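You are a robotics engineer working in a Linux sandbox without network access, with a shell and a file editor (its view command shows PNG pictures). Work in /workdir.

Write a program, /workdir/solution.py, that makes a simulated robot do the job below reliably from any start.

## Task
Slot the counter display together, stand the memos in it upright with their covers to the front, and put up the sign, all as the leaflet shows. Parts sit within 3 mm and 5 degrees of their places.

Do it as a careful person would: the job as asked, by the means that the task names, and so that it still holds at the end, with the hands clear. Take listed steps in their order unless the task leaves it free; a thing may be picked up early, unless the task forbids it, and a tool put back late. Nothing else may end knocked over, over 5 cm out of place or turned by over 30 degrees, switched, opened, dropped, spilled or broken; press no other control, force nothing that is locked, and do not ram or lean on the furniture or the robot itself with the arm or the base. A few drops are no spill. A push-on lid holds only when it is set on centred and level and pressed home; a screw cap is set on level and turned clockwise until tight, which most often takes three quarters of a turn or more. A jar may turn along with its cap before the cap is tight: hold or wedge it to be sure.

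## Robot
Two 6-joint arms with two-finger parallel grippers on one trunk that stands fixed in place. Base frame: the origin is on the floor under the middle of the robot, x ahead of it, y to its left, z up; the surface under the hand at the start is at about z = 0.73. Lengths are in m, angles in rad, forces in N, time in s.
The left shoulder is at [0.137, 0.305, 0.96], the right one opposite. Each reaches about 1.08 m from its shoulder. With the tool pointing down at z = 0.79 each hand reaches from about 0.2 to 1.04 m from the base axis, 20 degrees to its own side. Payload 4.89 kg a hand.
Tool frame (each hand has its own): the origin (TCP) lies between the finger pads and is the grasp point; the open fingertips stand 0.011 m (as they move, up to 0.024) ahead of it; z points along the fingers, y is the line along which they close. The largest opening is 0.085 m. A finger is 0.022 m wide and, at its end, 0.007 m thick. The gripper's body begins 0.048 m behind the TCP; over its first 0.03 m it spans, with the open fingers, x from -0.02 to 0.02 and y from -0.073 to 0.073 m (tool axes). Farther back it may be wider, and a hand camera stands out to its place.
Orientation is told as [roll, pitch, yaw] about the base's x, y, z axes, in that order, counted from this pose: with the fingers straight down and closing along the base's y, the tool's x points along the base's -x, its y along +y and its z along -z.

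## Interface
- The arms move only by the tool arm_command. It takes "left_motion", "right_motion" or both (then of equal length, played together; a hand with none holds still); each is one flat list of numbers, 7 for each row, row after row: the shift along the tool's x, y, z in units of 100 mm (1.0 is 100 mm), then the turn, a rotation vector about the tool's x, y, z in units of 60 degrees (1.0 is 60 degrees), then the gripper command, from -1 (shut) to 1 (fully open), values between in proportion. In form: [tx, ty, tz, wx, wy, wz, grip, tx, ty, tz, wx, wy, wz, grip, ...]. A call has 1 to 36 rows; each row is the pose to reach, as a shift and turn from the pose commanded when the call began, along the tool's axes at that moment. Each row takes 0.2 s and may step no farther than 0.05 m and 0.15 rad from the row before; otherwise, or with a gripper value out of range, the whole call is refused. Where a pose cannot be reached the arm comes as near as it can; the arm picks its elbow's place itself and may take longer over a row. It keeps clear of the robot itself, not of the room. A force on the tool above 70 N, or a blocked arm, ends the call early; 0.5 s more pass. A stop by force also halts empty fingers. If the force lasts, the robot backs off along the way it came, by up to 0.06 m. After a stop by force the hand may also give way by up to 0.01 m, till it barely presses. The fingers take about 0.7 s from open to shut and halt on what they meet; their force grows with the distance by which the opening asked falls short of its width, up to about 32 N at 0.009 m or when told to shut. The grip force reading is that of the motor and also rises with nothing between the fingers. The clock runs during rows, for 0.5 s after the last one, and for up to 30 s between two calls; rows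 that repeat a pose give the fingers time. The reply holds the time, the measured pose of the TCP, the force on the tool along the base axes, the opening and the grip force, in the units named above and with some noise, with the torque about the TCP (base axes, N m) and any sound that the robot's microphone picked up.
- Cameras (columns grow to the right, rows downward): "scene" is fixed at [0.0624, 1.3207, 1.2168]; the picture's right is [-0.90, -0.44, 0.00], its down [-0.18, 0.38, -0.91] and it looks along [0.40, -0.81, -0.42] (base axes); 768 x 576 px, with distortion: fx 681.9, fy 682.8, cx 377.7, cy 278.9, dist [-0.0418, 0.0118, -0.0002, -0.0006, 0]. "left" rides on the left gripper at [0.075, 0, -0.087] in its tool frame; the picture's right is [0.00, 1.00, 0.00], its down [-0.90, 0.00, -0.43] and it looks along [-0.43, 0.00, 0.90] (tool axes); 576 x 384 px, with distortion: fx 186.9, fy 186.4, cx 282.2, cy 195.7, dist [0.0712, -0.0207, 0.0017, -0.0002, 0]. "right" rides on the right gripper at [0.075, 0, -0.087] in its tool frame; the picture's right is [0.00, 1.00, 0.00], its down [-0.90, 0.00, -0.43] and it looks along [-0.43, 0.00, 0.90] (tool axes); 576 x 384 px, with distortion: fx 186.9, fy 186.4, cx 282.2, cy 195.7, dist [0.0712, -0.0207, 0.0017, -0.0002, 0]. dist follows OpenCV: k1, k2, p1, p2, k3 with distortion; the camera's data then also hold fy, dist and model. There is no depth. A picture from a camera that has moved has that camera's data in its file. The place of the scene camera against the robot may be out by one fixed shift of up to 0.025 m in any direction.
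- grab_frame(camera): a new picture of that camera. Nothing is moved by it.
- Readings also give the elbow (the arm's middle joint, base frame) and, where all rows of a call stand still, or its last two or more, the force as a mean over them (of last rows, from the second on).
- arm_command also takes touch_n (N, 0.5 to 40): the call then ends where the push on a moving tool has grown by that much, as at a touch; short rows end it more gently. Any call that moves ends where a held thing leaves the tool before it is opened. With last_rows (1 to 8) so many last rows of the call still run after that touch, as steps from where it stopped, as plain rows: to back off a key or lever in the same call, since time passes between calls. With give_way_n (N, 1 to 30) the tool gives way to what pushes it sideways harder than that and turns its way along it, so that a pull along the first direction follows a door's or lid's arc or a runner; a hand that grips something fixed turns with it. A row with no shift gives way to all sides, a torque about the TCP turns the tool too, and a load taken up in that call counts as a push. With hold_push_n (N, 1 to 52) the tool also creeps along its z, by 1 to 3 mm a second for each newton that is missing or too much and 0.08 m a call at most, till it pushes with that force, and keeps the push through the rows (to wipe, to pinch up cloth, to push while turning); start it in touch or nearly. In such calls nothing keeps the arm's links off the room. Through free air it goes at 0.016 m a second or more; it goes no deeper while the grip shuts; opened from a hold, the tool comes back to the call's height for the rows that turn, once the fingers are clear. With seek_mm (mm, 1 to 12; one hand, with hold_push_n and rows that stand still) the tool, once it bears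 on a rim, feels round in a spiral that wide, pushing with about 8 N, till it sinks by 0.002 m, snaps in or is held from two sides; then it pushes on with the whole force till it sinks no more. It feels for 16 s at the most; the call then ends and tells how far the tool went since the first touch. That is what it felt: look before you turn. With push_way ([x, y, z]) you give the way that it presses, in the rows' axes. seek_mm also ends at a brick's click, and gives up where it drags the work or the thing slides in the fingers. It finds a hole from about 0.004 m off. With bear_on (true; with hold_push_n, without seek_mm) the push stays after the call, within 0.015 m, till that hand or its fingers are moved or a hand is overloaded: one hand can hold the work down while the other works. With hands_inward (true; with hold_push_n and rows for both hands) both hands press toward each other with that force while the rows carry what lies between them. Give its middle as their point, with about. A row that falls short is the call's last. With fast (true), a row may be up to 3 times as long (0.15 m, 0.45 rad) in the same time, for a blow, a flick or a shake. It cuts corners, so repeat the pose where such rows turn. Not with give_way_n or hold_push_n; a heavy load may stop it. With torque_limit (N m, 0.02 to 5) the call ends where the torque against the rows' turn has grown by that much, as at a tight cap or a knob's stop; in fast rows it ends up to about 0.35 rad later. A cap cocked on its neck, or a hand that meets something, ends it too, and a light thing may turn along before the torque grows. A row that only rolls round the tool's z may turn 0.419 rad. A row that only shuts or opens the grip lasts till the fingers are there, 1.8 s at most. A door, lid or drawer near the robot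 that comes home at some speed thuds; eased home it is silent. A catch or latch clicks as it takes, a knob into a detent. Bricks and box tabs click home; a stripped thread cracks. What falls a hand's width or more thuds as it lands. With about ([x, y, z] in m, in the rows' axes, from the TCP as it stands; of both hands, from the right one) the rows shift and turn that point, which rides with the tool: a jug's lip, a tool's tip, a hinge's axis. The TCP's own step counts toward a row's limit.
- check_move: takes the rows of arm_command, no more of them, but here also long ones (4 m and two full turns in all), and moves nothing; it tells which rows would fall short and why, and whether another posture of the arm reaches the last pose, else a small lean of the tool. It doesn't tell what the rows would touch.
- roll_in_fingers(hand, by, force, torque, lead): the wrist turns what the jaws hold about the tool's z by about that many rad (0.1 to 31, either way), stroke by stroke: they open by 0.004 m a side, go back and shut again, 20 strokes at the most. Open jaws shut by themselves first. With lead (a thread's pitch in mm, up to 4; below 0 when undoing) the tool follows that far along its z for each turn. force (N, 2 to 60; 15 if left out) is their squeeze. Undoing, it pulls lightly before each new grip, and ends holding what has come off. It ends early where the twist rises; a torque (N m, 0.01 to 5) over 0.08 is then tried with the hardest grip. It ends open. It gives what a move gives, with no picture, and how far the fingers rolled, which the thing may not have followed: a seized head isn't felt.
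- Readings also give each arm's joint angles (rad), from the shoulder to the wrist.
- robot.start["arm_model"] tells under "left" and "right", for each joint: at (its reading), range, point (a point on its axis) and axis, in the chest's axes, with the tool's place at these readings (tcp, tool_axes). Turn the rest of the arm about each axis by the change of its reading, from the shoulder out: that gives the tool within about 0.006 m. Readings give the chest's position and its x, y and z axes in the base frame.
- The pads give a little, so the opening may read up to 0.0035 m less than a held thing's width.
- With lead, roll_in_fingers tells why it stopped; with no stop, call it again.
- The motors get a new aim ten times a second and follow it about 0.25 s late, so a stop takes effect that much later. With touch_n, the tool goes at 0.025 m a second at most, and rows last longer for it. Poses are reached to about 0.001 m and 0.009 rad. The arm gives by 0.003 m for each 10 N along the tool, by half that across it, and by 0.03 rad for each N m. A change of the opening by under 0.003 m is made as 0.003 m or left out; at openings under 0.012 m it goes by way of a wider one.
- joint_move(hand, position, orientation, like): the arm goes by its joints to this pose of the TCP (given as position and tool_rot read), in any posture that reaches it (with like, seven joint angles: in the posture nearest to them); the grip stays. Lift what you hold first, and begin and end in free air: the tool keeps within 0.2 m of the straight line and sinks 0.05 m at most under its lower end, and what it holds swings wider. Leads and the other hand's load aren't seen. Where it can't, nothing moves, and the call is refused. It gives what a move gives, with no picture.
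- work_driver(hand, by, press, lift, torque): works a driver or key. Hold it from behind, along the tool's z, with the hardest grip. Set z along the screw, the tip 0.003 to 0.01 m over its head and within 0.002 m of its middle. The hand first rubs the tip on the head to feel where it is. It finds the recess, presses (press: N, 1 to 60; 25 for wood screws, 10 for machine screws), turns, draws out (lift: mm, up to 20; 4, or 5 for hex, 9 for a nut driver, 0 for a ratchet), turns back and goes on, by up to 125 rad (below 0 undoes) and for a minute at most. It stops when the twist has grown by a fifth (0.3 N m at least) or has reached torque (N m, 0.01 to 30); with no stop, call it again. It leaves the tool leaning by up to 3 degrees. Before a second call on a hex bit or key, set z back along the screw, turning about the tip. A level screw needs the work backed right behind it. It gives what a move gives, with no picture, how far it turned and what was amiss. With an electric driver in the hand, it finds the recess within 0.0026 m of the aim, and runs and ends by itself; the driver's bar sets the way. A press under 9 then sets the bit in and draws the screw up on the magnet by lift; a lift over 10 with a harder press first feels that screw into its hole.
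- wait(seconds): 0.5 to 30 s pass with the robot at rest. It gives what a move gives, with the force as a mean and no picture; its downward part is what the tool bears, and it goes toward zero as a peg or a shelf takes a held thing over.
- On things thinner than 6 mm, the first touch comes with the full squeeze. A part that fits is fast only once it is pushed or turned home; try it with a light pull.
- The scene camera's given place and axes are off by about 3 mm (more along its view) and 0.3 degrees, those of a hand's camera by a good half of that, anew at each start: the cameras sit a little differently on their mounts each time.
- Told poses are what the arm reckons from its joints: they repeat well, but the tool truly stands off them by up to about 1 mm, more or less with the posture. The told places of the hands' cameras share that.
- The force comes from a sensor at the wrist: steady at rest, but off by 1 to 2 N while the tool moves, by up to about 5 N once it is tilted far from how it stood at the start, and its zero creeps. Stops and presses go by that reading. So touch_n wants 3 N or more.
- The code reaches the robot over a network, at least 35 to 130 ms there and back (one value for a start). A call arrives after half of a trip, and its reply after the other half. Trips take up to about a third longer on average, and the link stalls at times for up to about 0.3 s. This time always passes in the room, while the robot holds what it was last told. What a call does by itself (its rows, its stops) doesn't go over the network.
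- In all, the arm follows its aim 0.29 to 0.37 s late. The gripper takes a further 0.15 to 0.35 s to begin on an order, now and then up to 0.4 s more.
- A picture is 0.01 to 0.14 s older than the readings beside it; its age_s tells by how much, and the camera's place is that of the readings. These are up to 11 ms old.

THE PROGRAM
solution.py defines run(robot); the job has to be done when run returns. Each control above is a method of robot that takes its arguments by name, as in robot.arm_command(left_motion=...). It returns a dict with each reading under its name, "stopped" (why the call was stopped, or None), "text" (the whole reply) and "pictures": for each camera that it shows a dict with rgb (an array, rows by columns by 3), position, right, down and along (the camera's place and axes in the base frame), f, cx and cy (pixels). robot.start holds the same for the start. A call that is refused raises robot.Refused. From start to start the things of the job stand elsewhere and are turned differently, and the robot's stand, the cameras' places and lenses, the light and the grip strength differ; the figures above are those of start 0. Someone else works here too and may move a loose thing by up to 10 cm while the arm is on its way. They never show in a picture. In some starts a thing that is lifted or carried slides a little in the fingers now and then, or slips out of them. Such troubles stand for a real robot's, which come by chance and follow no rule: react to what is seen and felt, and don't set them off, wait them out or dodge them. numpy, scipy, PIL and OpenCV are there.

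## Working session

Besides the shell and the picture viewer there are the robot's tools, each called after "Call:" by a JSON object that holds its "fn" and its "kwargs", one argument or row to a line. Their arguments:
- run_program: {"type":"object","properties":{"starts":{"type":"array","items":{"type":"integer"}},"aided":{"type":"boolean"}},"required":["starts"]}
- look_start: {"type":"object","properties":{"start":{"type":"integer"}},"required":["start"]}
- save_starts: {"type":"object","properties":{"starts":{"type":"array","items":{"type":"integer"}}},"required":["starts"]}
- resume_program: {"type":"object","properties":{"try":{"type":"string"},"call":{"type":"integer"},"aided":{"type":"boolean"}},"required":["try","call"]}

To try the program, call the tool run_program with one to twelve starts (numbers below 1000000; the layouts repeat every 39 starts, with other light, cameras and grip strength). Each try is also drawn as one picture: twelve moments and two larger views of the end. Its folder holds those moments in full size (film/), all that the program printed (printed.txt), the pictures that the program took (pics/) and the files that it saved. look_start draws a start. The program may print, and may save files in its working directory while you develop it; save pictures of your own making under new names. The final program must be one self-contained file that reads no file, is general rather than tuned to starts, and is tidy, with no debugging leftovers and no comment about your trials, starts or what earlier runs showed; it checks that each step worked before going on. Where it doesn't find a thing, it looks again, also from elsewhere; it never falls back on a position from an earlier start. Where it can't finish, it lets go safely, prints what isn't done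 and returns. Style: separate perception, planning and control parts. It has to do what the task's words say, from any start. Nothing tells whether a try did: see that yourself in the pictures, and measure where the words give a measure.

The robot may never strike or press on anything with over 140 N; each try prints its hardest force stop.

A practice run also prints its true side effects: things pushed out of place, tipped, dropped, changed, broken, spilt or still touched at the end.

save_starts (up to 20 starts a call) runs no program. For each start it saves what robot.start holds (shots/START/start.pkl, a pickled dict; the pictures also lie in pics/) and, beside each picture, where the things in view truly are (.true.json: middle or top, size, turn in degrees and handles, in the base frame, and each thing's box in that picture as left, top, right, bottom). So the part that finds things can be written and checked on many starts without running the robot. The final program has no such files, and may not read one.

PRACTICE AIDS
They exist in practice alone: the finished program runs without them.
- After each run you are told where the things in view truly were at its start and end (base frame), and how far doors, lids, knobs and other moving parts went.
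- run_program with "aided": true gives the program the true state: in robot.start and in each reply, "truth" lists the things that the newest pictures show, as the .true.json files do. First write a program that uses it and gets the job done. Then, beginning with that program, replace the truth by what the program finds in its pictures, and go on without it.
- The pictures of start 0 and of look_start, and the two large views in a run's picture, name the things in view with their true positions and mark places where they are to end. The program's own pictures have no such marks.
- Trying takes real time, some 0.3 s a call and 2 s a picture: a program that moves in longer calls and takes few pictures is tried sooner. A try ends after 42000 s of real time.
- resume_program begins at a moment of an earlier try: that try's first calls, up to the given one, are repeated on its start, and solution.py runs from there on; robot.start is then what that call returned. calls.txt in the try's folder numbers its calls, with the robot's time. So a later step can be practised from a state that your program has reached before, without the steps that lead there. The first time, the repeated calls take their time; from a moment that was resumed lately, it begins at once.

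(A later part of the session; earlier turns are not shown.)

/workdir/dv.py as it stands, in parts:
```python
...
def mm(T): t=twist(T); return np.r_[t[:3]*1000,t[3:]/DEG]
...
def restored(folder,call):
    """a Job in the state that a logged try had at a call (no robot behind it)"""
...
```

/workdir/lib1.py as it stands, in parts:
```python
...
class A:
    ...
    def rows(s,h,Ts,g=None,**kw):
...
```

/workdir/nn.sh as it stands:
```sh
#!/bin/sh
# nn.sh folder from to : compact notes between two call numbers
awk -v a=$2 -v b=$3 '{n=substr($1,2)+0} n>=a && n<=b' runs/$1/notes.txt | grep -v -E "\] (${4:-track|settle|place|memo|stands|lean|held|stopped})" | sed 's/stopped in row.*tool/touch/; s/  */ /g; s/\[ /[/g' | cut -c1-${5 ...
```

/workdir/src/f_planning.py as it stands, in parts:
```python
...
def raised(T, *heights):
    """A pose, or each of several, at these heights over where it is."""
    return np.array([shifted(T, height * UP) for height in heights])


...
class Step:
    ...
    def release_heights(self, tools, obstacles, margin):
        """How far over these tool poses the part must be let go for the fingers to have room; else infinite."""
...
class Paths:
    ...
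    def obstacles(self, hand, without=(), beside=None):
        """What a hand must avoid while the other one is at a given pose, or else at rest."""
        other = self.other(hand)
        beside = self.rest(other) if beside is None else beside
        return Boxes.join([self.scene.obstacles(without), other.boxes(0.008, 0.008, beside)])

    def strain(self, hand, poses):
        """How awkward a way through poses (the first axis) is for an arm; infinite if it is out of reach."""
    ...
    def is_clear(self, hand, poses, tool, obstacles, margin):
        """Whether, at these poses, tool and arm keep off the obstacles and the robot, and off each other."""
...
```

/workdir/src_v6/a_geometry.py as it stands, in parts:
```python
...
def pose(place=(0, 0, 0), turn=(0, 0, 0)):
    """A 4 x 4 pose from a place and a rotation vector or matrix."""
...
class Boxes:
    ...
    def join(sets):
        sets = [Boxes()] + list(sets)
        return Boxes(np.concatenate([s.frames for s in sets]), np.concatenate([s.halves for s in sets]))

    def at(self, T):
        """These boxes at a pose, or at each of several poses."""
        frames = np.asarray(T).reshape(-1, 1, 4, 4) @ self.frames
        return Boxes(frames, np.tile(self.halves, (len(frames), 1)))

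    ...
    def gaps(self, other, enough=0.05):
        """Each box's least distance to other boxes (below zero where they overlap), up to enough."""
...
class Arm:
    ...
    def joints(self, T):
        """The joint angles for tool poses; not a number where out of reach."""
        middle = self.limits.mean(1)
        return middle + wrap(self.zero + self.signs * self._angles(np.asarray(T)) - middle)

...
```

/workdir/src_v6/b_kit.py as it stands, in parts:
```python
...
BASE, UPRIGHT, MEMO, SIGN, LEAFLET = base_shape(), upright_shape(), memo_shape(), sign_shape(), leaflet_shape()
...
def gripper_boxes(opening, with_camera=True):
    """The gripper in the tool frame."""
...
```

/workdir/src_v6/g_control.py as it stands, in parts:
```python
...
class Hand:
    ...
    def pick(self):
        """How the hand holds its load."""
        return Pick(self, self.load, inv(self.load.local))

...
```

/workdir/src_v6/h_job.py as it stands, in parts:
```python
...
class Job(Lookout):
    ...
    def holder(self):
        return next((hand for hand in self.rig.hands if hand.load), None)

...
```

```bash
cd /workdir && cat > t38.py <<'EOF'
import glob,re,sys
def nums(s): return [float(x) for x in re.findall(r'-?\d+\.?\d*',s)]
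for f in sorted(glob.glob('runs/%s_start*/notes.txt'%sys.argv[1])):
    cur=None; rows=[]
    for l in open(f):
        w=l.split()
        if len(w)<2: continue
        if w[1]=='==':
            cur=[l.split('== ')[1].split(' [')[0].replace('name rail','rail 0').replace('rail ','').replace(' left','L').replace(' right','R')+'@%d'%nums(l.split(' [')[1])[0]] if 'rail' in l else None
            if cur: rows.append(cur)
        elif cur:
            if w[1]=='aimed': cur.append('a%.1f'%nums(l.split(')')[1])[0])
            if w[1]=='slid': v=nums(l.split('slid')[1]); cur.append('%.0f(%.1f%s)'%(v[3],v[1],',%.0f°'%v[5] if abs(v[5])>.7 else ''))
            if w[1]=='pressed': cur.append('p%.0f'%nums(l.split('felt')[1])[0])
            if w[1]=='sits': cur.append('s%.1f'%nums(l.split('[')[2])[0])
    print(f[14:17],' | '.join(' '.join(r) for r in rows)[:420])
EOF
python3 t38.py 017; python3 t38.py 016
```

```text
235 0L@-11 a0.1 30(0.7) 17(-0.1) 8(-0.9,2°) s-0.1 p1 s-0.1 | 1L@-1 a-0.1 28(-0.5) 14(-0.1,2°) 5(-1.0,3°) s-0.1 p2 s0.1 | 2L@-2 a0.3 28(0.1) 14(0.1,2°) s0.7 p2 s0.2 | 3L@-15 a0.3 27(-0.2) 10(-1.2,3°) s0.0 p2 s-0.2 p1 s-0.4
241 0L@-2 a-0.8 29(-0.1) 15(0.0,1°) 2(-0.1,1°) s-0.1 p-0 s0.0 | 1L@-4 a0.5 30(1.5,-1°) 14(0.6,1°) s1.0 p-0 s0.8 | 2L@-27 a-0.5 31(-0.9) 19(-1.3) 19(-1.2) s-1.3 p20 s-1.4 p20 s-1.5 p20 s-1.4 p19 s-1.5 p19 s-1.5 p19 s-1.5 p19 s-1.5 p20 s-1.5 | 2R@0 a0.3 28(-0.6) 16(-0.7) 11(-0.9,3°) s0.1 p0 s0.1 | 3L@-115 a-0.0 28(0.0) 11(-0.8,3°) s0.4 p1 s0.0
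246 0L@-2 a0.4 29(0.2) 14(-1.1) 5(-1.3,2°) s-0.3 p-0 s0.0 | 1L@-13 a-0.6 28(-0.7) 13(0.0,1°) 6(-0.1,1°) s0.1 p0 s-0.4 | 2L@-25 a0.2 29(-0.2) 16(0.3) 11(-0.1,3°) s1.1 p-0 s0.7 | 3L@-15 a-0.1 29(0.1) 10(0.2) s0.3 p-1 s0.7
249 0L@-68 a0.5 30(0.6) 13(-0.8,1°) 3(-0.7,1°) s-0.4 p0 s-0.2 | 1L@-4 | 1L@-4 a-0.3 30(-0.4) 14(-0.4,2°) 1(-0.2) s-0.1 | 2L@-69 a0.3 29(0.3) 13(-0.4,2°) s0.1 p1 s0.7 | 3L@-70 a0.2 29(0.7) 9(-0.1,1°) s0.1 p0 s0.1
250 0L@-11 a0.1 29(0.1,1°) 14(-0.2,2°) s0.4 p1 s0.1 | 1L@-2 a-0.3 30(0.7) 12(0.6,1°) 2(1.0) 2(1.2,1°) s0.3 p0 s0.0 | 2L@-1 a-0.3 28(0.1) 16(-0.4) 9(-0.5,3°) s1.0 p1 s0.5 | 3L@-3 a0.1 29(-0.4) 12(0.8,2°) s1.1 p0 s0.3
251 0L@-3 a0.0 30(0.5) 12(-0.0,2°) s0.2 p2 s0.1 | 1L@-3 a0.5 31(1.1) 12(-0.5,1°) s0.2 p2 s0.1 | 2L@-15 a0.4 30(0.4) 13(0.1,1°) 1(0.2) s0.2 p1 s0.1 | 3L@-26 a-0.2 30(0.1) 16(-0.6,2°) s0.4 p15 s0.2 p15 s0.3 p14 s0.4 p13 s0.3 p0 s0.3
254 0L@0 a0.5 30(0.9) 13(0.4,1°) 4(0.1,2°) s0.7 p0 s-0.1 | 1L@0 a0.1 29(-0.5) 15(-0.6,1°) 0(-0.1) s-0.0 | 2L@0 a0.4 30(0.2) 13(-0.2,2°) s0.4 p1 s0.0 | 3L@0 a0.8 28(0.7) 12(0.5,2°) s1.0 p0 s0.3
255 0L@-2 a0.3 28(0.1) 16(0.3,2°) s0.7 p0 s0.5 | 1L@-3 a-0.0 29(0.4) 15(0.3,1°) s0.8 p0 s0.7 | 2L@-4 a0.5 28(1.0) 15(0.6,1°) 8(0.5,1°) 0(0.7) s0.6 | 3L@-70 a-0.3 30(-0.9) 11(1.2,-1°) s0.9 p2 s0.7 p-0 s0.1
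263 0L@-68 a-0.1 29(0.1) 15(0.1) 2(0.1) s0.0 p0 s-0.1 | 1L@-69 a-0.1 29(-0.6,1°) s0.4 p9 s0.5 p0 s-0.1 | 2L@-70 a0.0 28(-0.1) 14(-0.6) -0(-0.0) s-0.1 | 3L@-81 a-0.6 28(-0.5) 11(-0.5) s-0.6 p-0 s0.2
266 0R@-81 a-0.1 28(-0.1) 13(-0.2,1°) 8(-0.1,1°) s-0.0 p-0 s0.0 | 1L@-4 a-0.2 28(0.6,-2°) s-0.6 p12 s0.9 s0.7 s0.7 p16 s0.4 p15 s0.4 p15 s0.6 s0.5 s0.5 s0.5 s0.5 s0.5 s0.5 s0.6
268 0L@-79 a-0.5 30(-0.3) 15(-0.5,1°) 4(-0.7,1°) s-0.2 p0 s-0.1 | 1L@-80 a0.2 30(0.4) 14(0.3) 2(0.2) s0.2 p0 s0.1 | 2L@-27 a-0.1 28(-0.4) 13(-0.7,2°) s0.2 p0 s0.0 | 3L@-29 a0.0 28(-0.3) 10(-1.3,2°) s-0.6 p0 s-0.1
270 0L@-77 a0.5 27(-0.2,2°) s0.5 p15 s0.6 p1 s0.1 | 1L@-4 a-0.6 30(-1.0) 14(-0.6,1°) s-0.1 p1 s-0.3 | 2L@-4 a-0.7 29(-0.5) 14(-0.8,1°) s0.2 p1 s-0.1 | 3L@-26 a0.5 28(0.2) 12(-0.2,2°) s0.6 p1 s-0.0Traceback (most recent call last):
  File "/workdir/t38.py", line 14, in <module>
    if w[1]=='pressed': cur.append('p%.0f'%nums(l.split('felt')[1])[0])
                                                ~~~~~~~~~~~~~~~^^^
IndexError: list index out of range
```

```bash
cd /workdir && ./nn.sh 017_start249 321 348 "place|memo|stands|settle|STATE" 150; grep -h "lifted" runs/01[67]_start*/notes.txt | sed 's/.*\] \([0-9.]* [0-9]* [0-9.]* [0-9]*\)$/\1/' | awk '{r=$3/$1; if (r<0.6) printf "%s ; ", $0} END {print NR}'; cat > t39.py <<'EOF'
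from dv import *
import dv; dv.note=lambda *a:None
job=restored('017_start249',321); P=job.planner
job=restored('017_start249',816); P=job.planner; h=job.holder(); step=next(s for s in job.steps if not s.done); pick=h.pick()
print(mm(pick.grasp))
home=job.scene.stands[BASE].pose@step.seat@pick.grasp; ob=P.obstacles(h,[pick.part])
print(step.release_heights(home[None],ob,.0003), P.strain(h,raised(home,0,step.entry+.008)), h.arm.joints(raised(home,0,step.entry+.008)),P.is_clear(h,raised(home,0,step.entry+.008),gripper_boxes(.008),ob,.0003))
print(gripper_boxes(.02).at(home).gaps(ob))
EOF
python3 t39.py
```

```text
[321] track base 0.70 2128 [-0.57 0.22 0.06] | 0.72 449 [0.1 -0.2 0.6] | 0.63 1043 [0.6 -0.1 0.6] | 0.80 636 [-0.7 -0.2 -0.7]
[321] locate name rail 0.61 0.57 0.57 0.53 0.24 0.53 [-0.09 0.05 -0.18 0.19 0.05 0.01] 0.61/94 0.62/220 0.58/18
[321] sits name rail 0.61 [-0.22 -0.13 0.59] 0.86 [0.19 0.1 0.05]
[321] == rail 1 left [-4.16 0. 46.65 0. 148. 0. ]
[325] track rail rack 0.68 153 [-1.34 -1.54 0.03] | 0.67 524 [-0. 0.1 -0. ]
[327] track rail rack 0.58 138 [0.29 -0.11 0.02] | 0.62 463 [0. 0.2 -0.1]
[327] lean [-0.02 0.16 -0. -0.03 -0. 0.12]
[331] gripped 3.90 [0. -1.2 -0.3] [0.06 -0.28 -0.33 0.15 -0.09 -0.03]
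[333] lifted [0.4 -1.1 -1.5] 0.66 343 0.19 366
[336] TROUBLE rail 1 the part holds fast in the rail rack
[338] == rail 1 left [-4.16 0. 46.65 173.03 -0. 49.61]
[341] track rail rack 0.79 138 [1.41 0.82 0.01] | 0.79 444 [0. 0. 0.3]
[343] track rail rack 0.77 135 [0.16 -0.29 0.02] | 0.75 430 [-0. 0. 0.1]
[343] lean [0.15 0.16 0. -0.76 -0. 0.08]
[346] gripped 3.90 [0.1 -1. 0.3] [1.01 -0.07 -1.07 0.18 -0.09 0.16]
[348] lifted [0.4 -1. -1.5] 0.74 332 0.68 337
0.76 286 0.19 287 ; 0.64 587 0.28 511 ; 0.75 561 0.42 650 ; 0.83 150 0.43 131 ; 0.75 264 0.41 268 ; 0.66 343 0.19 366 ; 0.62 328 0.26 325 ; 0.60 351 0.33 381 ; 348
[-23.23   0.11 131.48   0.46 136.65  -0.3 ]
[inf] 0.0 [[ 0.35  0.96  1.04  2.71  1.3  -0.3 ]
 [ 0.35  0.91  1.    2.62  1.3  -0.3 ]] False
[ 0.03  0.03  0.04  0.05  0.01 -0.    0.01  0.01  0.01  0.01  0.01  0.02  0.01  0.01  0.02  0.01]
```

```bash
cd /workdir && ls && wc -l src/*.py && cat src/a_geometry.py src/b_kit.py
```

```text
__pycache__
build.sh
cam.py
crop.py
dv.py
e_tmp.py
ed.py
ev.sh
fingers.pkl
ft.py
harness.py
leaf0.pkl
leaf1.pkl
lib0.py
lib1.py
map.py
meas.py
memo_faces.pkl
mkres.py
nn.sh
o1.txt
o2.txt
pics
replay_state.py
runs
sheet.py
shots
show.py
solution.py
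src
src_v1
src_v2
src_v3
src_v4
src_v5
src_v6
start0
state.py
t1.pkl
t1.py
t10.py
t11.py
t12.py
t13.py
t14.py
t15.py
t16.py
t2.py
t20.py
t21.py
t22.py
t23.py
t24.py
t25.py
t26.py
t27.py
t3.py
t30.py
t31.py
t32.py
t33.py
t34.py
t35.py
t36.py
t37.py
t38.py
t39.py
t4.py
t4dbg.py
t5.py
t6.py
t7.py
t8.py
t9.py
t9b.py
tr.py
v
x_base.py
x_rail.py
x_scan.py
   259 src/a_geometry.py
   239 src/b_kit.py
   239 src/c_vision.py
    83 src/d_survey.py
   207 src/e_scene.py
   427 src/f_planning.py
   144 src/g_control.py
   568 src/h_job.py
    85 src/kin.py
  2251 total
"""Slot the counter display together, stand the memos in it and put up the sign.

The file has five parts: geometry, the kit, perception, planning and control.
Lengths are in metres, except in the kit's drawings, which are in millimetres.
"""
import itertools
from collections import namedtuple
from functools import cached_property, lru_cache

import cv2
import numpy as np
from scipy.spatial.transform import Rotation

# ======================================================================================
# Geometry
# ======================================================================================

MM = 0.001
DEG = np.pi / 180
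UP = np.array([0.0, 0.0, 1.0])
FINGERS_DOWN = np.diag([-1.0, 1.0, -1.0])
inv = np.linalg.inv
norm = np.linalg.norm


def unit(v):
    v = np.asarray(v, float)
    return v / np.maximum(norm(v, axis=-1, keepdims=True), 1e-12)


def wrap(angle):
    return (angle + np.pi) % (2 * np.pi) - np.pi


def pose(place=(0, 0, 0), turn=(0, 0, 0)):
    """A 4 x 4 pose from a place and a rotation vector or matrix."""
    turn = np.asarray(turn, float)
    T = np.eye(4)
    T[:3, :3] = turn if turn.ndim == 2 else Rotation.from_rotvec(turn).as_matrix()
    T[:3, 3] = place
    return T


def standing(x, y, z, yaw=0.0):
    return pose((x, y, z), (0, 0, yaw))


def twist(T):
    """The shift and the rotation vector of a pose, as six numbers."""
    return np.r_[T[:3, 3], Rotation.from_matrix(T[:3, :3]).as_rotvec()]


def untwist(six):
    return pose(six[:3], six[3:])


def spread(x=0.0, y=0.0, z=0.0, roll=0.0, pitch=0.0, yaw=0.0):
    """How far a pose may be off, along and about its own axes, in millimetres and degrees."""
    return np.array([x * MM, y * MM, z * MM, roll * DEG, pitch * DEG, yaw * DEG])


def shifted(T, by):
    return pose(by) @ T


def carry(T, points):
    return np.asarray(points) @ T[:3, :3].T + T[:3, 3]


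def heading(T):
    return np.arctan2(T[1, 0], T[0, 0])


def line(start, end, step, turn_step=0.14):
    """Poses along the straight way from start (left out) to end."""
    shift = end[:3, 3] - start[:3, 3]
    turn = twist(inv(start) @ end)[3:]
    count = int(max(1, np.ceil(norm(shift) / step - 1e-6), np.ceil(norm(turn) / turn_step)))
    return [shifted(start @ pose(turn=turn * k / count), shift * k / count) for k in range(1, count + 1)]


class Boxes:
    """A set of oriented boxes: what hides things from a camera and what a hand must avoid."""

    def __init__(self, frames=(), halves=()):
        self.frames = np.array(frames, float).reshape(-1, 4, 4)
        self.halves = np.array(halves, float).reshape(-1, 3)

    @staticmethod
    def drawn(*spans):
        """Boxes given as (x0, x1, y0, y1, z0, z1) in millimetres."""
        spans = np.array(spans, float).reshape(-1, 3, 2) * MM
        return Boxes([pose(s.mean(1)) for s in spans], abs(spans[..., 1] - spans[..., 0]) / 2)

    @staticmethod
    def bars(starts, ends, across, halves):
        """Boxes that run from point to point, with the given half widths."""
        along = unit(ends - starts)
        side = unit(np.cross(along, across))
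        frames = np.zeros(along.shape[:-1] + (4, 4))
        frames[..., :3, :] = np.stack([np.cross(side, along), side, along, (starts + ends) / 2], -1)
        frames[..., 3, 3] = 1
        length = norm(ends - starts, axis=-1)[..., None] / 2
        return Boxes(frames, np.concatenate([np.broadcast_to(halves, length.shape[:-1] + (2,)), length], -1))

    @staticmethod
    def join(sets):
        sets = [Boxes()] + list(sets)
        return Boxes(np.concatenate([s.frames for s in sets]), np.concatenate([s.halves for s in sets]))

    def at(self, T):
        """These boxes at a pose, or at each of several poses."""
        frames = np.asarray(T).reshape(-1, 1, 4, 4) @ self.frames
        return Boxes(frames, np.tile(self.halves, (len(frames), 1)))

    def grown(self, by):
        return Boxes(self.frames, np.maximum(self.halves + by, 1e-5))

    def corners(self):
        signs = np.array(list(itertools.product((-1, 1), repeat=3)))
        local = signs * self.halves[:, None]
        return (local @ self.frames[:, :3, :3].transpose(0, 2, 1) + self.frames[:, None, :3, 3]).reshape(-1, 3)

    def gaps(self, other, enough=0.05):
        """Each box's least distance to other boxes (below zero where they overlap), up to enough."""
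        span, other_span = ((abs(b.frames[:, :3, :3]) @ b.halves[..., None])[..., 0] for b in (self, other))
        near = np.ones((len(span), len(other_span)), bool)
        for k in range(3):
            near &= abs(other.frames[:, k, 3] - self.frames[:, k, 3, None]) < span[:, k, None] + other_span[:, k] + enough
        least, pairs = np.full(len(span), float(enough)), np.argwhere(near)
        for first in range(0, len(pairs), 20000):
            i, j = pairs[first:first + 20000].T
            np.minimum.at(least, i, self._apart(self.frames[i], self.halves[i], other.frames[j], other.halves[j]))
        return least

    @staticmethod
    def _apart(frames, halves, other_frames, other_halves):
        """For pairs of boxes, the widest gap along any of the axes that may separate them."""
        a, b = frames[:, :3, :3].transpose(0, 2, 1), other_frames[:, :3, :3].transpose(0, 2, 1)
        crossed = np.cross(a[:, :, None], b[:, None]).reshape(-1, 9, 3)
        crossed = np.where(norm(crossed, axis=-1, keepdims=True) > 1e-3, unit(crossed), a[:, :1])
        axes = np.concatenate([a, b, crossed], 1)
        reach = (abs(axes @ frames[:, :3, :3]) @ halves[..., None]
                 + abs(axes @ other_frames[:, :3, :3]) @ other_halves[..., None])
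        return (abs(axes @ (other_frames[:, :3, 3:] - frames[:, :3, 3:])) - reach).max(1)[:, 0]

    def gap(self, other, enough=0.05):
        return self.gaps(other, enough).min(initial=enough)

    def gaps_at(self, poses, other, enough=0.05):
        """The gap to other boxes with these boxes at each of several poses."""
        return self.at(poses).gaps(other, enough).reshape(-1, len(self.frames)).min(1, initial=enough)

    def hide(self, eye, points):
        """Which points are hidden from the eye by one of the boxes."""
        hidden = np.zeros(len(points), bool)
        rays = points - eye
        length = norm(rays, axis=1)
        for T, half in zip(self.frames, self.halves):
            middle = T[:3, 3] - eye
            ahead = rays @ middle / length
            near = np.nonzero((middle @ middle - ahead ** 2 < half @ half) & ~hidden)[0]
            if len(near):
                origin, way = -middle @ T[:3, :3], rays[near] @ T[:3, :3] + 1e-12
                a, b = (-half - origin) / way, (half - origin) / way
                enter, leave = np.minimum(a, b).max(1), np.maximum(a, b).min(1)
                hidden[near] = (enter < leave) & (enter < 1) & (leave > 0)
        return hidden


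class Arm:
    """Closed-form kinematics of one arm, in the posture that it has at the start."""

    JOINTS = [0, 1, 3, 4, 5, 6]
    LINK_HALVES = np.array([0.062, 0.06, 0.045, 0.045, 0.045, 0.042])

    def __init__(self, model, chest):
        point = np.array(model["point"])[self.JOINTS] + chest
        axis = unit(np.array(model["axis"])[self.JOINTS])
        tool = pose(np.array(model["tcp"]) + chest, np.array(model["tool_axes"]).T)
        side, along = axis[1], tool[:3, 2]
        self.limits = np.array(model["range"])[self.JOINTS]
        self.foot = point[0]
        self.hand = (tool[:3, 3] - point[4]) @ along
        wrist = tool[:3, 3] - self.hand * along
        self.upper, self.fore, self.link = (
            norm(np.cross(v, side)) for v in (point[2] - point[1], point[3] - point[2], wrist - point[3]))
        self.offset = (wrist - self.foot) @ side
        ways = [UP, side, side, side, np.cross(along, side), along]
        self.signs = np.sign([a @ w for a, w in zip(axis, ways)])
        self.zero = np.array(model["at"])[self.JOINTS] - self.signs * self._angles(tool)

    def _angles(self, T):
        along = T[..., :3, 2]
        wrist = T[..., :3, 3] - self.hand * along - self.foot
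        with np.errstate(invalid="ignore"):
            swing = (np.arctan2(wrist[..., 1], wrist[..., 0])
                     - np.arcsin(self.offset / norm(wrist[..., :2], axis=-1)))
            ahead = np.stack([np.cos(swing), np.sin(swing), 0 * swing], -1)
            side = np.cross(UP, ahead)
            link = unit(np.cross(along, side))
            end = wrist - self.link * link
            r, h = (end * ahead).sum(-1), end[..., 2]
            elbow = np.arccos((r * r + h * h - self.upper ** 2 - self.fore ** 2) / (2 * self.upper * self.fore))
        shoulder = np.arctan2(r, h) - np.arctan2(self.fore * np.sin(elbow), self.upper + self.fore * np.cos(elbow))
        pitch = np.arctan2((link * ahead).sum(-1), link[..., 2]) - shoulder - elbow
        lean = np.arctan2((along * side).sum(-1), (along * np.cross(side, link)).sum(-1))
        x = T[..., :3, 0]
        roll = np.arctan2(-(x * np.cross(along, link)).sum(-1), -(x * link).sum(-1))
        return np.stack([swing, shoulder, elbow, pitch, lean, roll], -1)

    def joints(self, T):
        """The joint angles for tool poses; not a number where out of reach."""
        middle = self.limits.mean(1)
        return middle + wrap(self.zero + self.signs * self._angles(np.asarray(T)) - middle)

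    def lean(self, q):
        """How far the tool leans out of the arm's plane. The wrist is singular at a right angle."""
        return q[..., 4] - self.zero[4]

    def room(self, q, post):
        """How far the upper arm and the elbow stay from an upright post."""
        swing, shoulder = np.moveaxis((q - self.zero) * self.signs, -1, 0)[:2]
        (x, y), cos, sin = post - self.foot[:2], np.cos(swing), np.sin(swing)
        spans = (x * cos + y * sin, self.upper * np.sin(shoulder)), (y * cos - x * sin, self.offset)
        return np.hypot(*(at - np.clip(at, np.minimum(end, 0), np.maximum(end, 0)) for at, end in spans))

    def _chain(self, q):
        swing, shoulder, elbow, pitch, lean, roll = np.moveaxis((q - self.zero) * self.signs, -1, 0)[..., None]
        ahead = np.concatenate([np.cos(swing), np.sin(swing), 0 * swing], -1)
        side = np.cross(UP, ahead)
        upper, fore, link = (np.sin(a) * ahead + np.cos(a) * UP
                             for a in (shoulder, shoulder + elbow, shoulder + elbow + pitch))
        along = np.cos(lean) * np.cross(side, link) + np.sin(lean) * side
        x = -np.cos(roll) * link - np.sin(roll) * np.cross(along, link)
        bend = self.foot + self.upper * upper
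        end = bend + self.fore * fore
        across = self.offset * side
        wrist = end + across + self.link * link
        return (self.foot + across, bend + across, bend, end, end + across, wrist), x, along

    def tool(self, q):
        """The tool poses for joint angles."""
        chain, x, along = self._chain(q)
        T = np.zeros(q.shape[:-1] + (4, 4))
        T[..., :3, :] = np.stack([x, np.cross(along, x), along, chain[-1] + self.hand * along], -1)
        T[..., 3, 3] = 1
        return T

    def links(self, q):
        """The arm's links as boxes, for one posture or several."""
        chain, _, along = self._chain(q)
        points = np.stack(chain + (chain[-1] + 0.1 * along,), -2)
        starts, ends = points[..., :-1, :], points[..., 1:, :]
        beyond = unit(ends - starts) * self.LINK_HALVES[:, None]
        return Boxes.bars(starts - beyond, ends + beyond * [[1], [1], [1], [1], [1], [0]],
                          np.array([0.01, 0.02, 1.0]), np.c_[self.LINK_HALVES, self.LINK_HALVES])


# ======================================================================================
# The kit: shapes of its parts, and their places as the leaflet shows them.
# A part's frame: x along its face, y through it from front to back, z up from its foot.
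# ======================================================================================

TABLE_Z = 0.73
X, Y, Z = np.eye(3)


class Shape:
    """Solid boxes, sampled edges (each with the normals of its two faces) and coloured marks."""

    def __init__(self, name, *spans):
        self.name = name
        self.boxes = Boxes.drawn(*spans)
        self.edges = np.zeros((0, 4, 3))
        self.marks = []

    def edge(self, a, b, face, other_face, spacing=4.0):
        a, b = np.array(a, float), np.array(b, float)
        count = int(round(norm(b - a) / spacing))
        rows = [[(a + (b - a) * (k + 0.5) / count) * MM, unit(b - a), face, other_face] for k in range(count)]
        self.edges = np.concatenate([self.edges, np.reshape(rows, (-1, 4, 3))])
        return self

    def prism(self, outline, low, high, axis=1, spacing=4.0):
        """The edges of an anticlockwise outline that is drawn out along one axis."""
        def point(uv, w):
            return np.insert(np.array(uv, float), axis, w)

        ends = list(zip(outline, outline[1:] + outline[:1]))
        rims = [unit(point((b[1] - a[1], a[0] - b[0]), 0)) for a, b in ends]
        for k, (a, b) in enumerate(ends):
            for w, sign in ((low, -1), (high, 1)):
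                self.edge(point(a, w), point(b, w), rims[k], point((0, 0), sign), spacing)
            if rims[k] @ rims[k - 1] < 0.8:
                self.edge(point(a, low), point(a, high), rims[k], rims[k - 1], spacing)
        return self

    def block(self, x0, x1, y0, y1, z0, z1, spacing=4.0):
        return self.prism([(x0, z0), (x1, z0), (x1, z1), (x0, z1)], y0, y1, spacing=spacing)

    def mark(self, look, xs, ys, z, weight=1.0):
        """Points with this look from wherever they are seen (or seldom, with a weight below 0).

        A look is a colour, or "edge": one along x, or with a weight below 0 one along y.
        """
        self.marks.append((look, np.array(list(itertools.product(xs, ys, [z])), float) * MM, weight))
        return self


SLOTS_X = (-132, -44, 44, 132)
RAILS_YZ = ((-28.5, 12), (-9.5, 42), (9.5, 72), (28.5, 72))
POCKETS_X = (-88, 0, 88)
POCKETS_YZ = ((-19, 12), (0, 42), (19, 72))
SIGN_XYZ = (154, 0, 16)
TOP_STEP_Y = 25.8
COLUMNS = ("orange", "teal", "purple")


def base_shape():
    end, side, low, high, slot, wall, hole = 164, 44.3, -11.7, 7.3, 2.3, 36.8, 4.3
    shape = Shape("base", (-end, end, -side, side, 0, 12), (-end, end, low, side, 0, 42),
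                  (-end, end, high, side, 0, 72))
    shape.prism([(-side, 0), (side, 0), (side, 72), (high, 72), (high, 42), (low, 42), (low, 12), (-side, 12)],
                -end, end, axis=0, spacing=6)
    stairs = [(-wall, 12), (low, 12), (low, 42), (high, 42), (high, 72), (wall, 72)]
    for x in SLOTS_X:
        for (a, b), face in zip(zip(stairs, stairs[1:]), itertools.cycle((Z, -Y))):
            for sign in (-1, 1):
                shape.edge((x + sign * slot, *a), (x + sign * slot, *b), face, face, 2.5)
        for y, z in (stairs[0], stairs[-1]):
            shape.edge((x - 1, y, z), (x + 1, y, z), Z, Z, 1)
    x, y = SIGN_XYZ[:2]
    for sign in (-1, 1):
        shape.edge((x + sign * hole, y - 3, 42), (x + sign * hole, y + 3, 42), Z, Z, 1.5)
        shape.edge((x - 3, y + sign * hole, 42), (x + 3, y + sign * hole, 42), Z, Z, 1.5)
    along = range(-156, 157, 24)
    shape.mark("walnut", along, (14, 37), 72).mark("walnut", along, (-37, 0, 37), 12)
    shape.mark("walnut", along, (52,), 72, -0.4).mark("walnut", along, (-52,), 12, -0.4)
    shape.mark("walnut", (-172, 172), (14, 37), 72, -0.3).mark("walnut", (-172, 172), (-37, -14), 12, -0.3)
    return shape.mark("edge", along, (side,), 72, 0.6).mark("edge", along, (-side,), 12, 0.4)


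def upright_shape():
    shape = Shape("upright", (-36.5, -26, -2, 2, 0, 28), (-36.5, -31, -2, 2, 0, 46), (-26, -7, -2, 2, 0, 58),
                  (-20, -12, -2, 2, 0, 70), (-7, 36.5, -2, 2, 0, 88), (2, 36.5, -2, 2, 0, 106))
    shape.mark("birch", (-20, 0, 15, 30), (0,), 40).mark("birch", (5, 20, 32), (0,), 84)
    shape.mark("birch", (-46, 46), (0,), 40, -0.5).mark("edge", (8, 20, 32), (0,), 106, 0.6)
    return shape.prism([
        (-35.5, 0), (35.5, 0), (36.5, 1), (36.5, 104.3), (35, 106), (32.3, 106), (30.8, 104.3), (30.8, 88),
        (26.2, 88), (26.2, 104.3), (24.7, 106), (13.3, 106), (11.8, 104.3), (11.8, 88), (7.2, 88), (7.2, 103),
        (5.5, 105.7), (-6, 80), (-7.2, 74), (-7.2, 58), (-11.8, 58), (-11.8, 73), (-13.5, 75.7), (-25, 50),
        (-26.2, 44), (-26.2, 28), (-30.8, 28), (-30.8, 44.3), (-32.3, 46), (-35, 46), (-36.5, 44.3), (-36.5, 1),
    ], -2, 2, spacing=3)


def rail_shape(name, colour):
    outline = [(-144, 40), (-144, 1.5), (-142.5, 0)]
    for x in SLOTS_X:
        outline += [(x - 3.8, 0), (x - 2.3, 1.5), (x - 2.3, 20), (x + 2.3, 20), (x + 2.3, 1.5), (x + 3.8, 0)]
    shape = Shape(name, (-144, 144, -2, 2, 0, 40))
    shape.prism(outline + [(142.5, 0), (144, 1.5), (144, 40)], -2, 2, spacing=4.5)
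    for sign in (-1, 1):
        shape.edge((sign * 144, -1, 40), (sign * 144, 1, 40), Z, sign * X, 0.7)
    along = range(-135, 136, 30)
    shape.mark("edge", along, (0,), 40).mark(colour, along, (0,), 24, 3.0 if colour == "crimson" else 0.3)
    return shape.mark("crimson", (-155, 155), (0,), 24, -0.5)


def memo_shape():
    shape = Shape("memo", (-40.5, 40.5, -4, 4, 0, 127))
    shape.block(-35.5, 40.5, -4, 4, 0, 127)
    shape.mark("cover", (-25, 0, 30), (0,), 84).mark("cover", (-50, 50), (0,), 106, -0.4)
    shape.mark("edge", (-30, -10, 10, 33), (0,), 127).mark("plain", (-25, 0, 30), (0,), 127, 0.4)
    return shape.edge((40.5, -2.5, 127), (40.5, 2.5, 127), Z, X, 1)


def sign_shape():
    shape = Shape("sign", (-4, 4, -4, 4, 0, 122), (4, 54, -1, 1, 84, 120))
    shape.block(-4, 4, -4, 4, 0, 122, 3)
    return shape.block(4, 54, -1, 1, 84, 120, 3).mark("yellow", (15, 30, 45), (0,), 104)


def leaflet_shape():
    """An A3 sheet that leans back by 30 degrees on its stand."""
    slope, face = np.array([0, 0.5, 0.866]), np.array([0, -0.866, 0.5])
    shape = Shape("leaflet", (-210, 210, 10, 190, 0, 6))
    sheet = Boxes.bars(np.zeros((1, 3)), 300 * MM * slope[None], X, np.array([210, 2]) * MM).at(pose(-3 * MM * face))
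    shape.boxes = Boxes.join([shape.boxes, sheet])
    corners = [-210 * X, 210 * X, 210 * X + 297 * slope, -210 * X + 297 * slope]
    for a, b in zip(corners, corners[1:] + corners[:1]):
        shape.edge(a, b, face, face, 8)
    panels = (-165, -135, -65, -35, 35, 65, 135, 165)
    for xs, up, weight in ((panels, 218, 1), (panels, 135, 1), ((-130, -100, -75, 20, 90, 160), 48, 1),
                           ((-200, -185, -25, -5, 200), 48, -0.7), ((-203, -100, 0, 97, 203), 135, -0.7)):
        shape.mark("dark", xs, (up * slope[1],), up * slope[2], weight)
    return shape.mark("edge", range(-200, 201, 40), (297 * slope[1],), 297 * slope[2])


def rack_shape(name, slots, width, *spans):
    """A wooden rack with slots of this width across its first block."""
    shape = Shape(name, *spans)
    for span in spans:
        x0, x1, y0, y1, _, top = span
        shape.block(*span, spacing=6).mark("wood", (x0 + 8, 0, x1 - 8), (y0 + 8, y1 - 8), top, 0.5)
    x0, x1, _, _, _, top = spans[0]
    for y, side in itertools.product(slots, (-0.5, 0.5)):
        shape.edge((x0, y + side * width, top), (x1, y + side * width, top), Z, Z, 8)
    return shape


BASE, UPRIGHT, MEMO, SIGN, LEAFLET = base_shape(), upright_shape(), memo_shape(), sign_shape(), leaflet_shape()
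NAME_RAIL, RAIL = rail_shape("name rail", "crimson"), rail_shape("rail", "plain")
UPRIGHT_SLOTS, RAIL_SLOTS = (60, 20, -20, -60), (-54, -18, 18, 54)
LONG_SLOTS, SHORT_SLOTS = (-84, -42, 0, 42, 84), (-63, -21, 21, 63)
UPRIGHT_RACK = rack_shape("upright rack", UPRIGHT_SLOTS, 4.6, (-31.6, 31.6, -76.4, 76.4, 0, 22),
                          (-20, 20, -112, -76.4, 0, 30.2))
RAIL_RACK = rack_shape("rail rack", RAIL_SLOTS, 4.8, (-109.2, 109.2, -70, 70, 0, 18.8))
LONG_RACK = rack_shape("long memo rack", LONG_SLOTS, 9, (-29.8, 29.8, -102.4, 102.4, 0, 30))
SHORT_RACK = rack_shape("short memo rack", SHORT_SLOTS, 9, (-29.8, 29.8, -81.4, 81.4, 0, 30))

RACK_PLAY = {UPRIGHT: spread(0.8, 0.4, 0.1, 1.2, 0.1, 0.3), SIGN: spread(0.7, 0.7, 0.3, 2.5, 2.5, 4),
             NAME_RAIL: spread(1, 0.4, 0.1, 2, 0.03, 0.2), RAIL: spread(1, 0.4, 0.1, 2, 0.03, 0.2),
             MEMO: spread(1, 0.6, 0.1, 1.2, 0.1, 0.5)}
RACK_SEATS = {
    UPRIGHT_RACK: [(UPRIGHT, standing(0, y * MM, 6 * MM)) for y in UPRIGHT_SLOTS]
    + [(SIGN, standing(0, -96.5 * MM, 8.5 * MM, -90 * DEG))],
    RAIL_RACK: [(NAME_RAIL if y < -50 else RAIL, standing(0, y * MM, 6 * MM)) for y in RAIL_SLOTS],
    LONG_RACK: [(MEMO, standing(0, y * MM, 6 * MM)) for y in LONG_SLOTS],
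    SHORT_RACK: [(MEMO, standing(0, y * MM, 6 * MM)) for y in SHORT_SLOTS],
}


WIDEST = 0.085
CAMERA_PLACE = np.array([0.075, 0, -0.087])


def finger_tip(opening):
    """How far the fingertips stand ahead of the TCP, in millimetres."""
    return 24 - 57 + np.sqrt(57 ** 2 - (opening / MM / 2 - 6.2) ** 2)


def gripper_boxes(opening, with_camera=True):
    """The gripper in the tool frame."""
    w, tip = opening / MM / 2, finger_tip(opening)
    spans = [(-20, 20, -25, 25, -75, -48), (-30, 30, -43, 43, -95, -68), (-39, 39, -39, 39, -145, -88),
             (-57, -28, -18, 18, -120, -78)]
    if with_camera:
        spans += [(30, 101, -16, 16, -132, -96), (78, 96, -16, 16, -96, -82)]
    starts, ends, halves = [], [], []
    for s in (-1, 1):
        spans += [(-11, 11, s * w, s * (w + 6.5), tip - 37.5, tip),
                  (-7.5, 7.5, s * w, s * (w + 13.3), tip - 45, tip - 6)]
        inner, outer = (0, s * (w + 7), tip - 44), (0, s * (w + 24), tip - 50)
        starts += [inner, outer, inner]
        ends += [(0, s * 13, -77), (0, s * (58 + w / 4), -72 - w / 2.5), outer]
        halves += [(19.5, 7), (14, 7.5), (8, 6)]
    starts, ends = np.array(starts) * MM, np.array(ends) * MM
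    beyond = unit(ends - starts) * 6 * MM
    return Boxes.join([Boxes.drawn(*spans), Boxes.bars(starts - beyond, ends + beyond, X, np.array(halves) * MM)])


def gripper_outline():
    """Edges of the wide open gripper that its own camera sees against the room: pads, inner links and body."""
    shape = Shape("gripper")
    ends = (((10.3, 43.6, 7.4), (10.3, 49, 8)), ((10.3, 49.5, 6.6), (10.3, 49.5, 1.6)),
            ((-10.8, 42.6, 3.5), (-10.8, 42.6, -24.5)), ((-4.7, 41.9, 8.6), (8.3, 41.9, 8.6)),
            ((18.9, 29, -50.4), (18.9, 20.4, -60.4)), ((10.6, 9, -49.4), (10.6, 14, -49.4)))
    for (a, b), side in itertools.product(ends, (-1, 1)):
        shape.edge(np.multiply(a, (1, side, 1)), np.multiply(b, (1, side, 1)), X, -Z, 1)
    return shape


class Body:
    """A thing in the room: its shape, its pose on whatever carries it, and its play about its seat there."""

    def __init__(self, shape, local, parent=None, play=None):
        self.shape, self.local, self.parent = shape, local, parent
        self.seat, self.play = local, play
        self.colour = None

    @property
    def pose(self):
        return self.local if self.parent is None else self.parent.pose @ self.local

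    @property
    def boxes(self):
        return self.shape.boxes.at(self.pose)

    def lineage(self):
        return [self] + (self.parent.lineage() if self.parent else [])

    def hand_to(self, parent, play, seat=None):
        """Change what carries this body, leaving it where it is."""
        self.local = self.pose if parent is None else inv(parent.pose) @ self.pose
        self.parent, self.play, self.seat = parent, play, self.local if seat is None else seat
```

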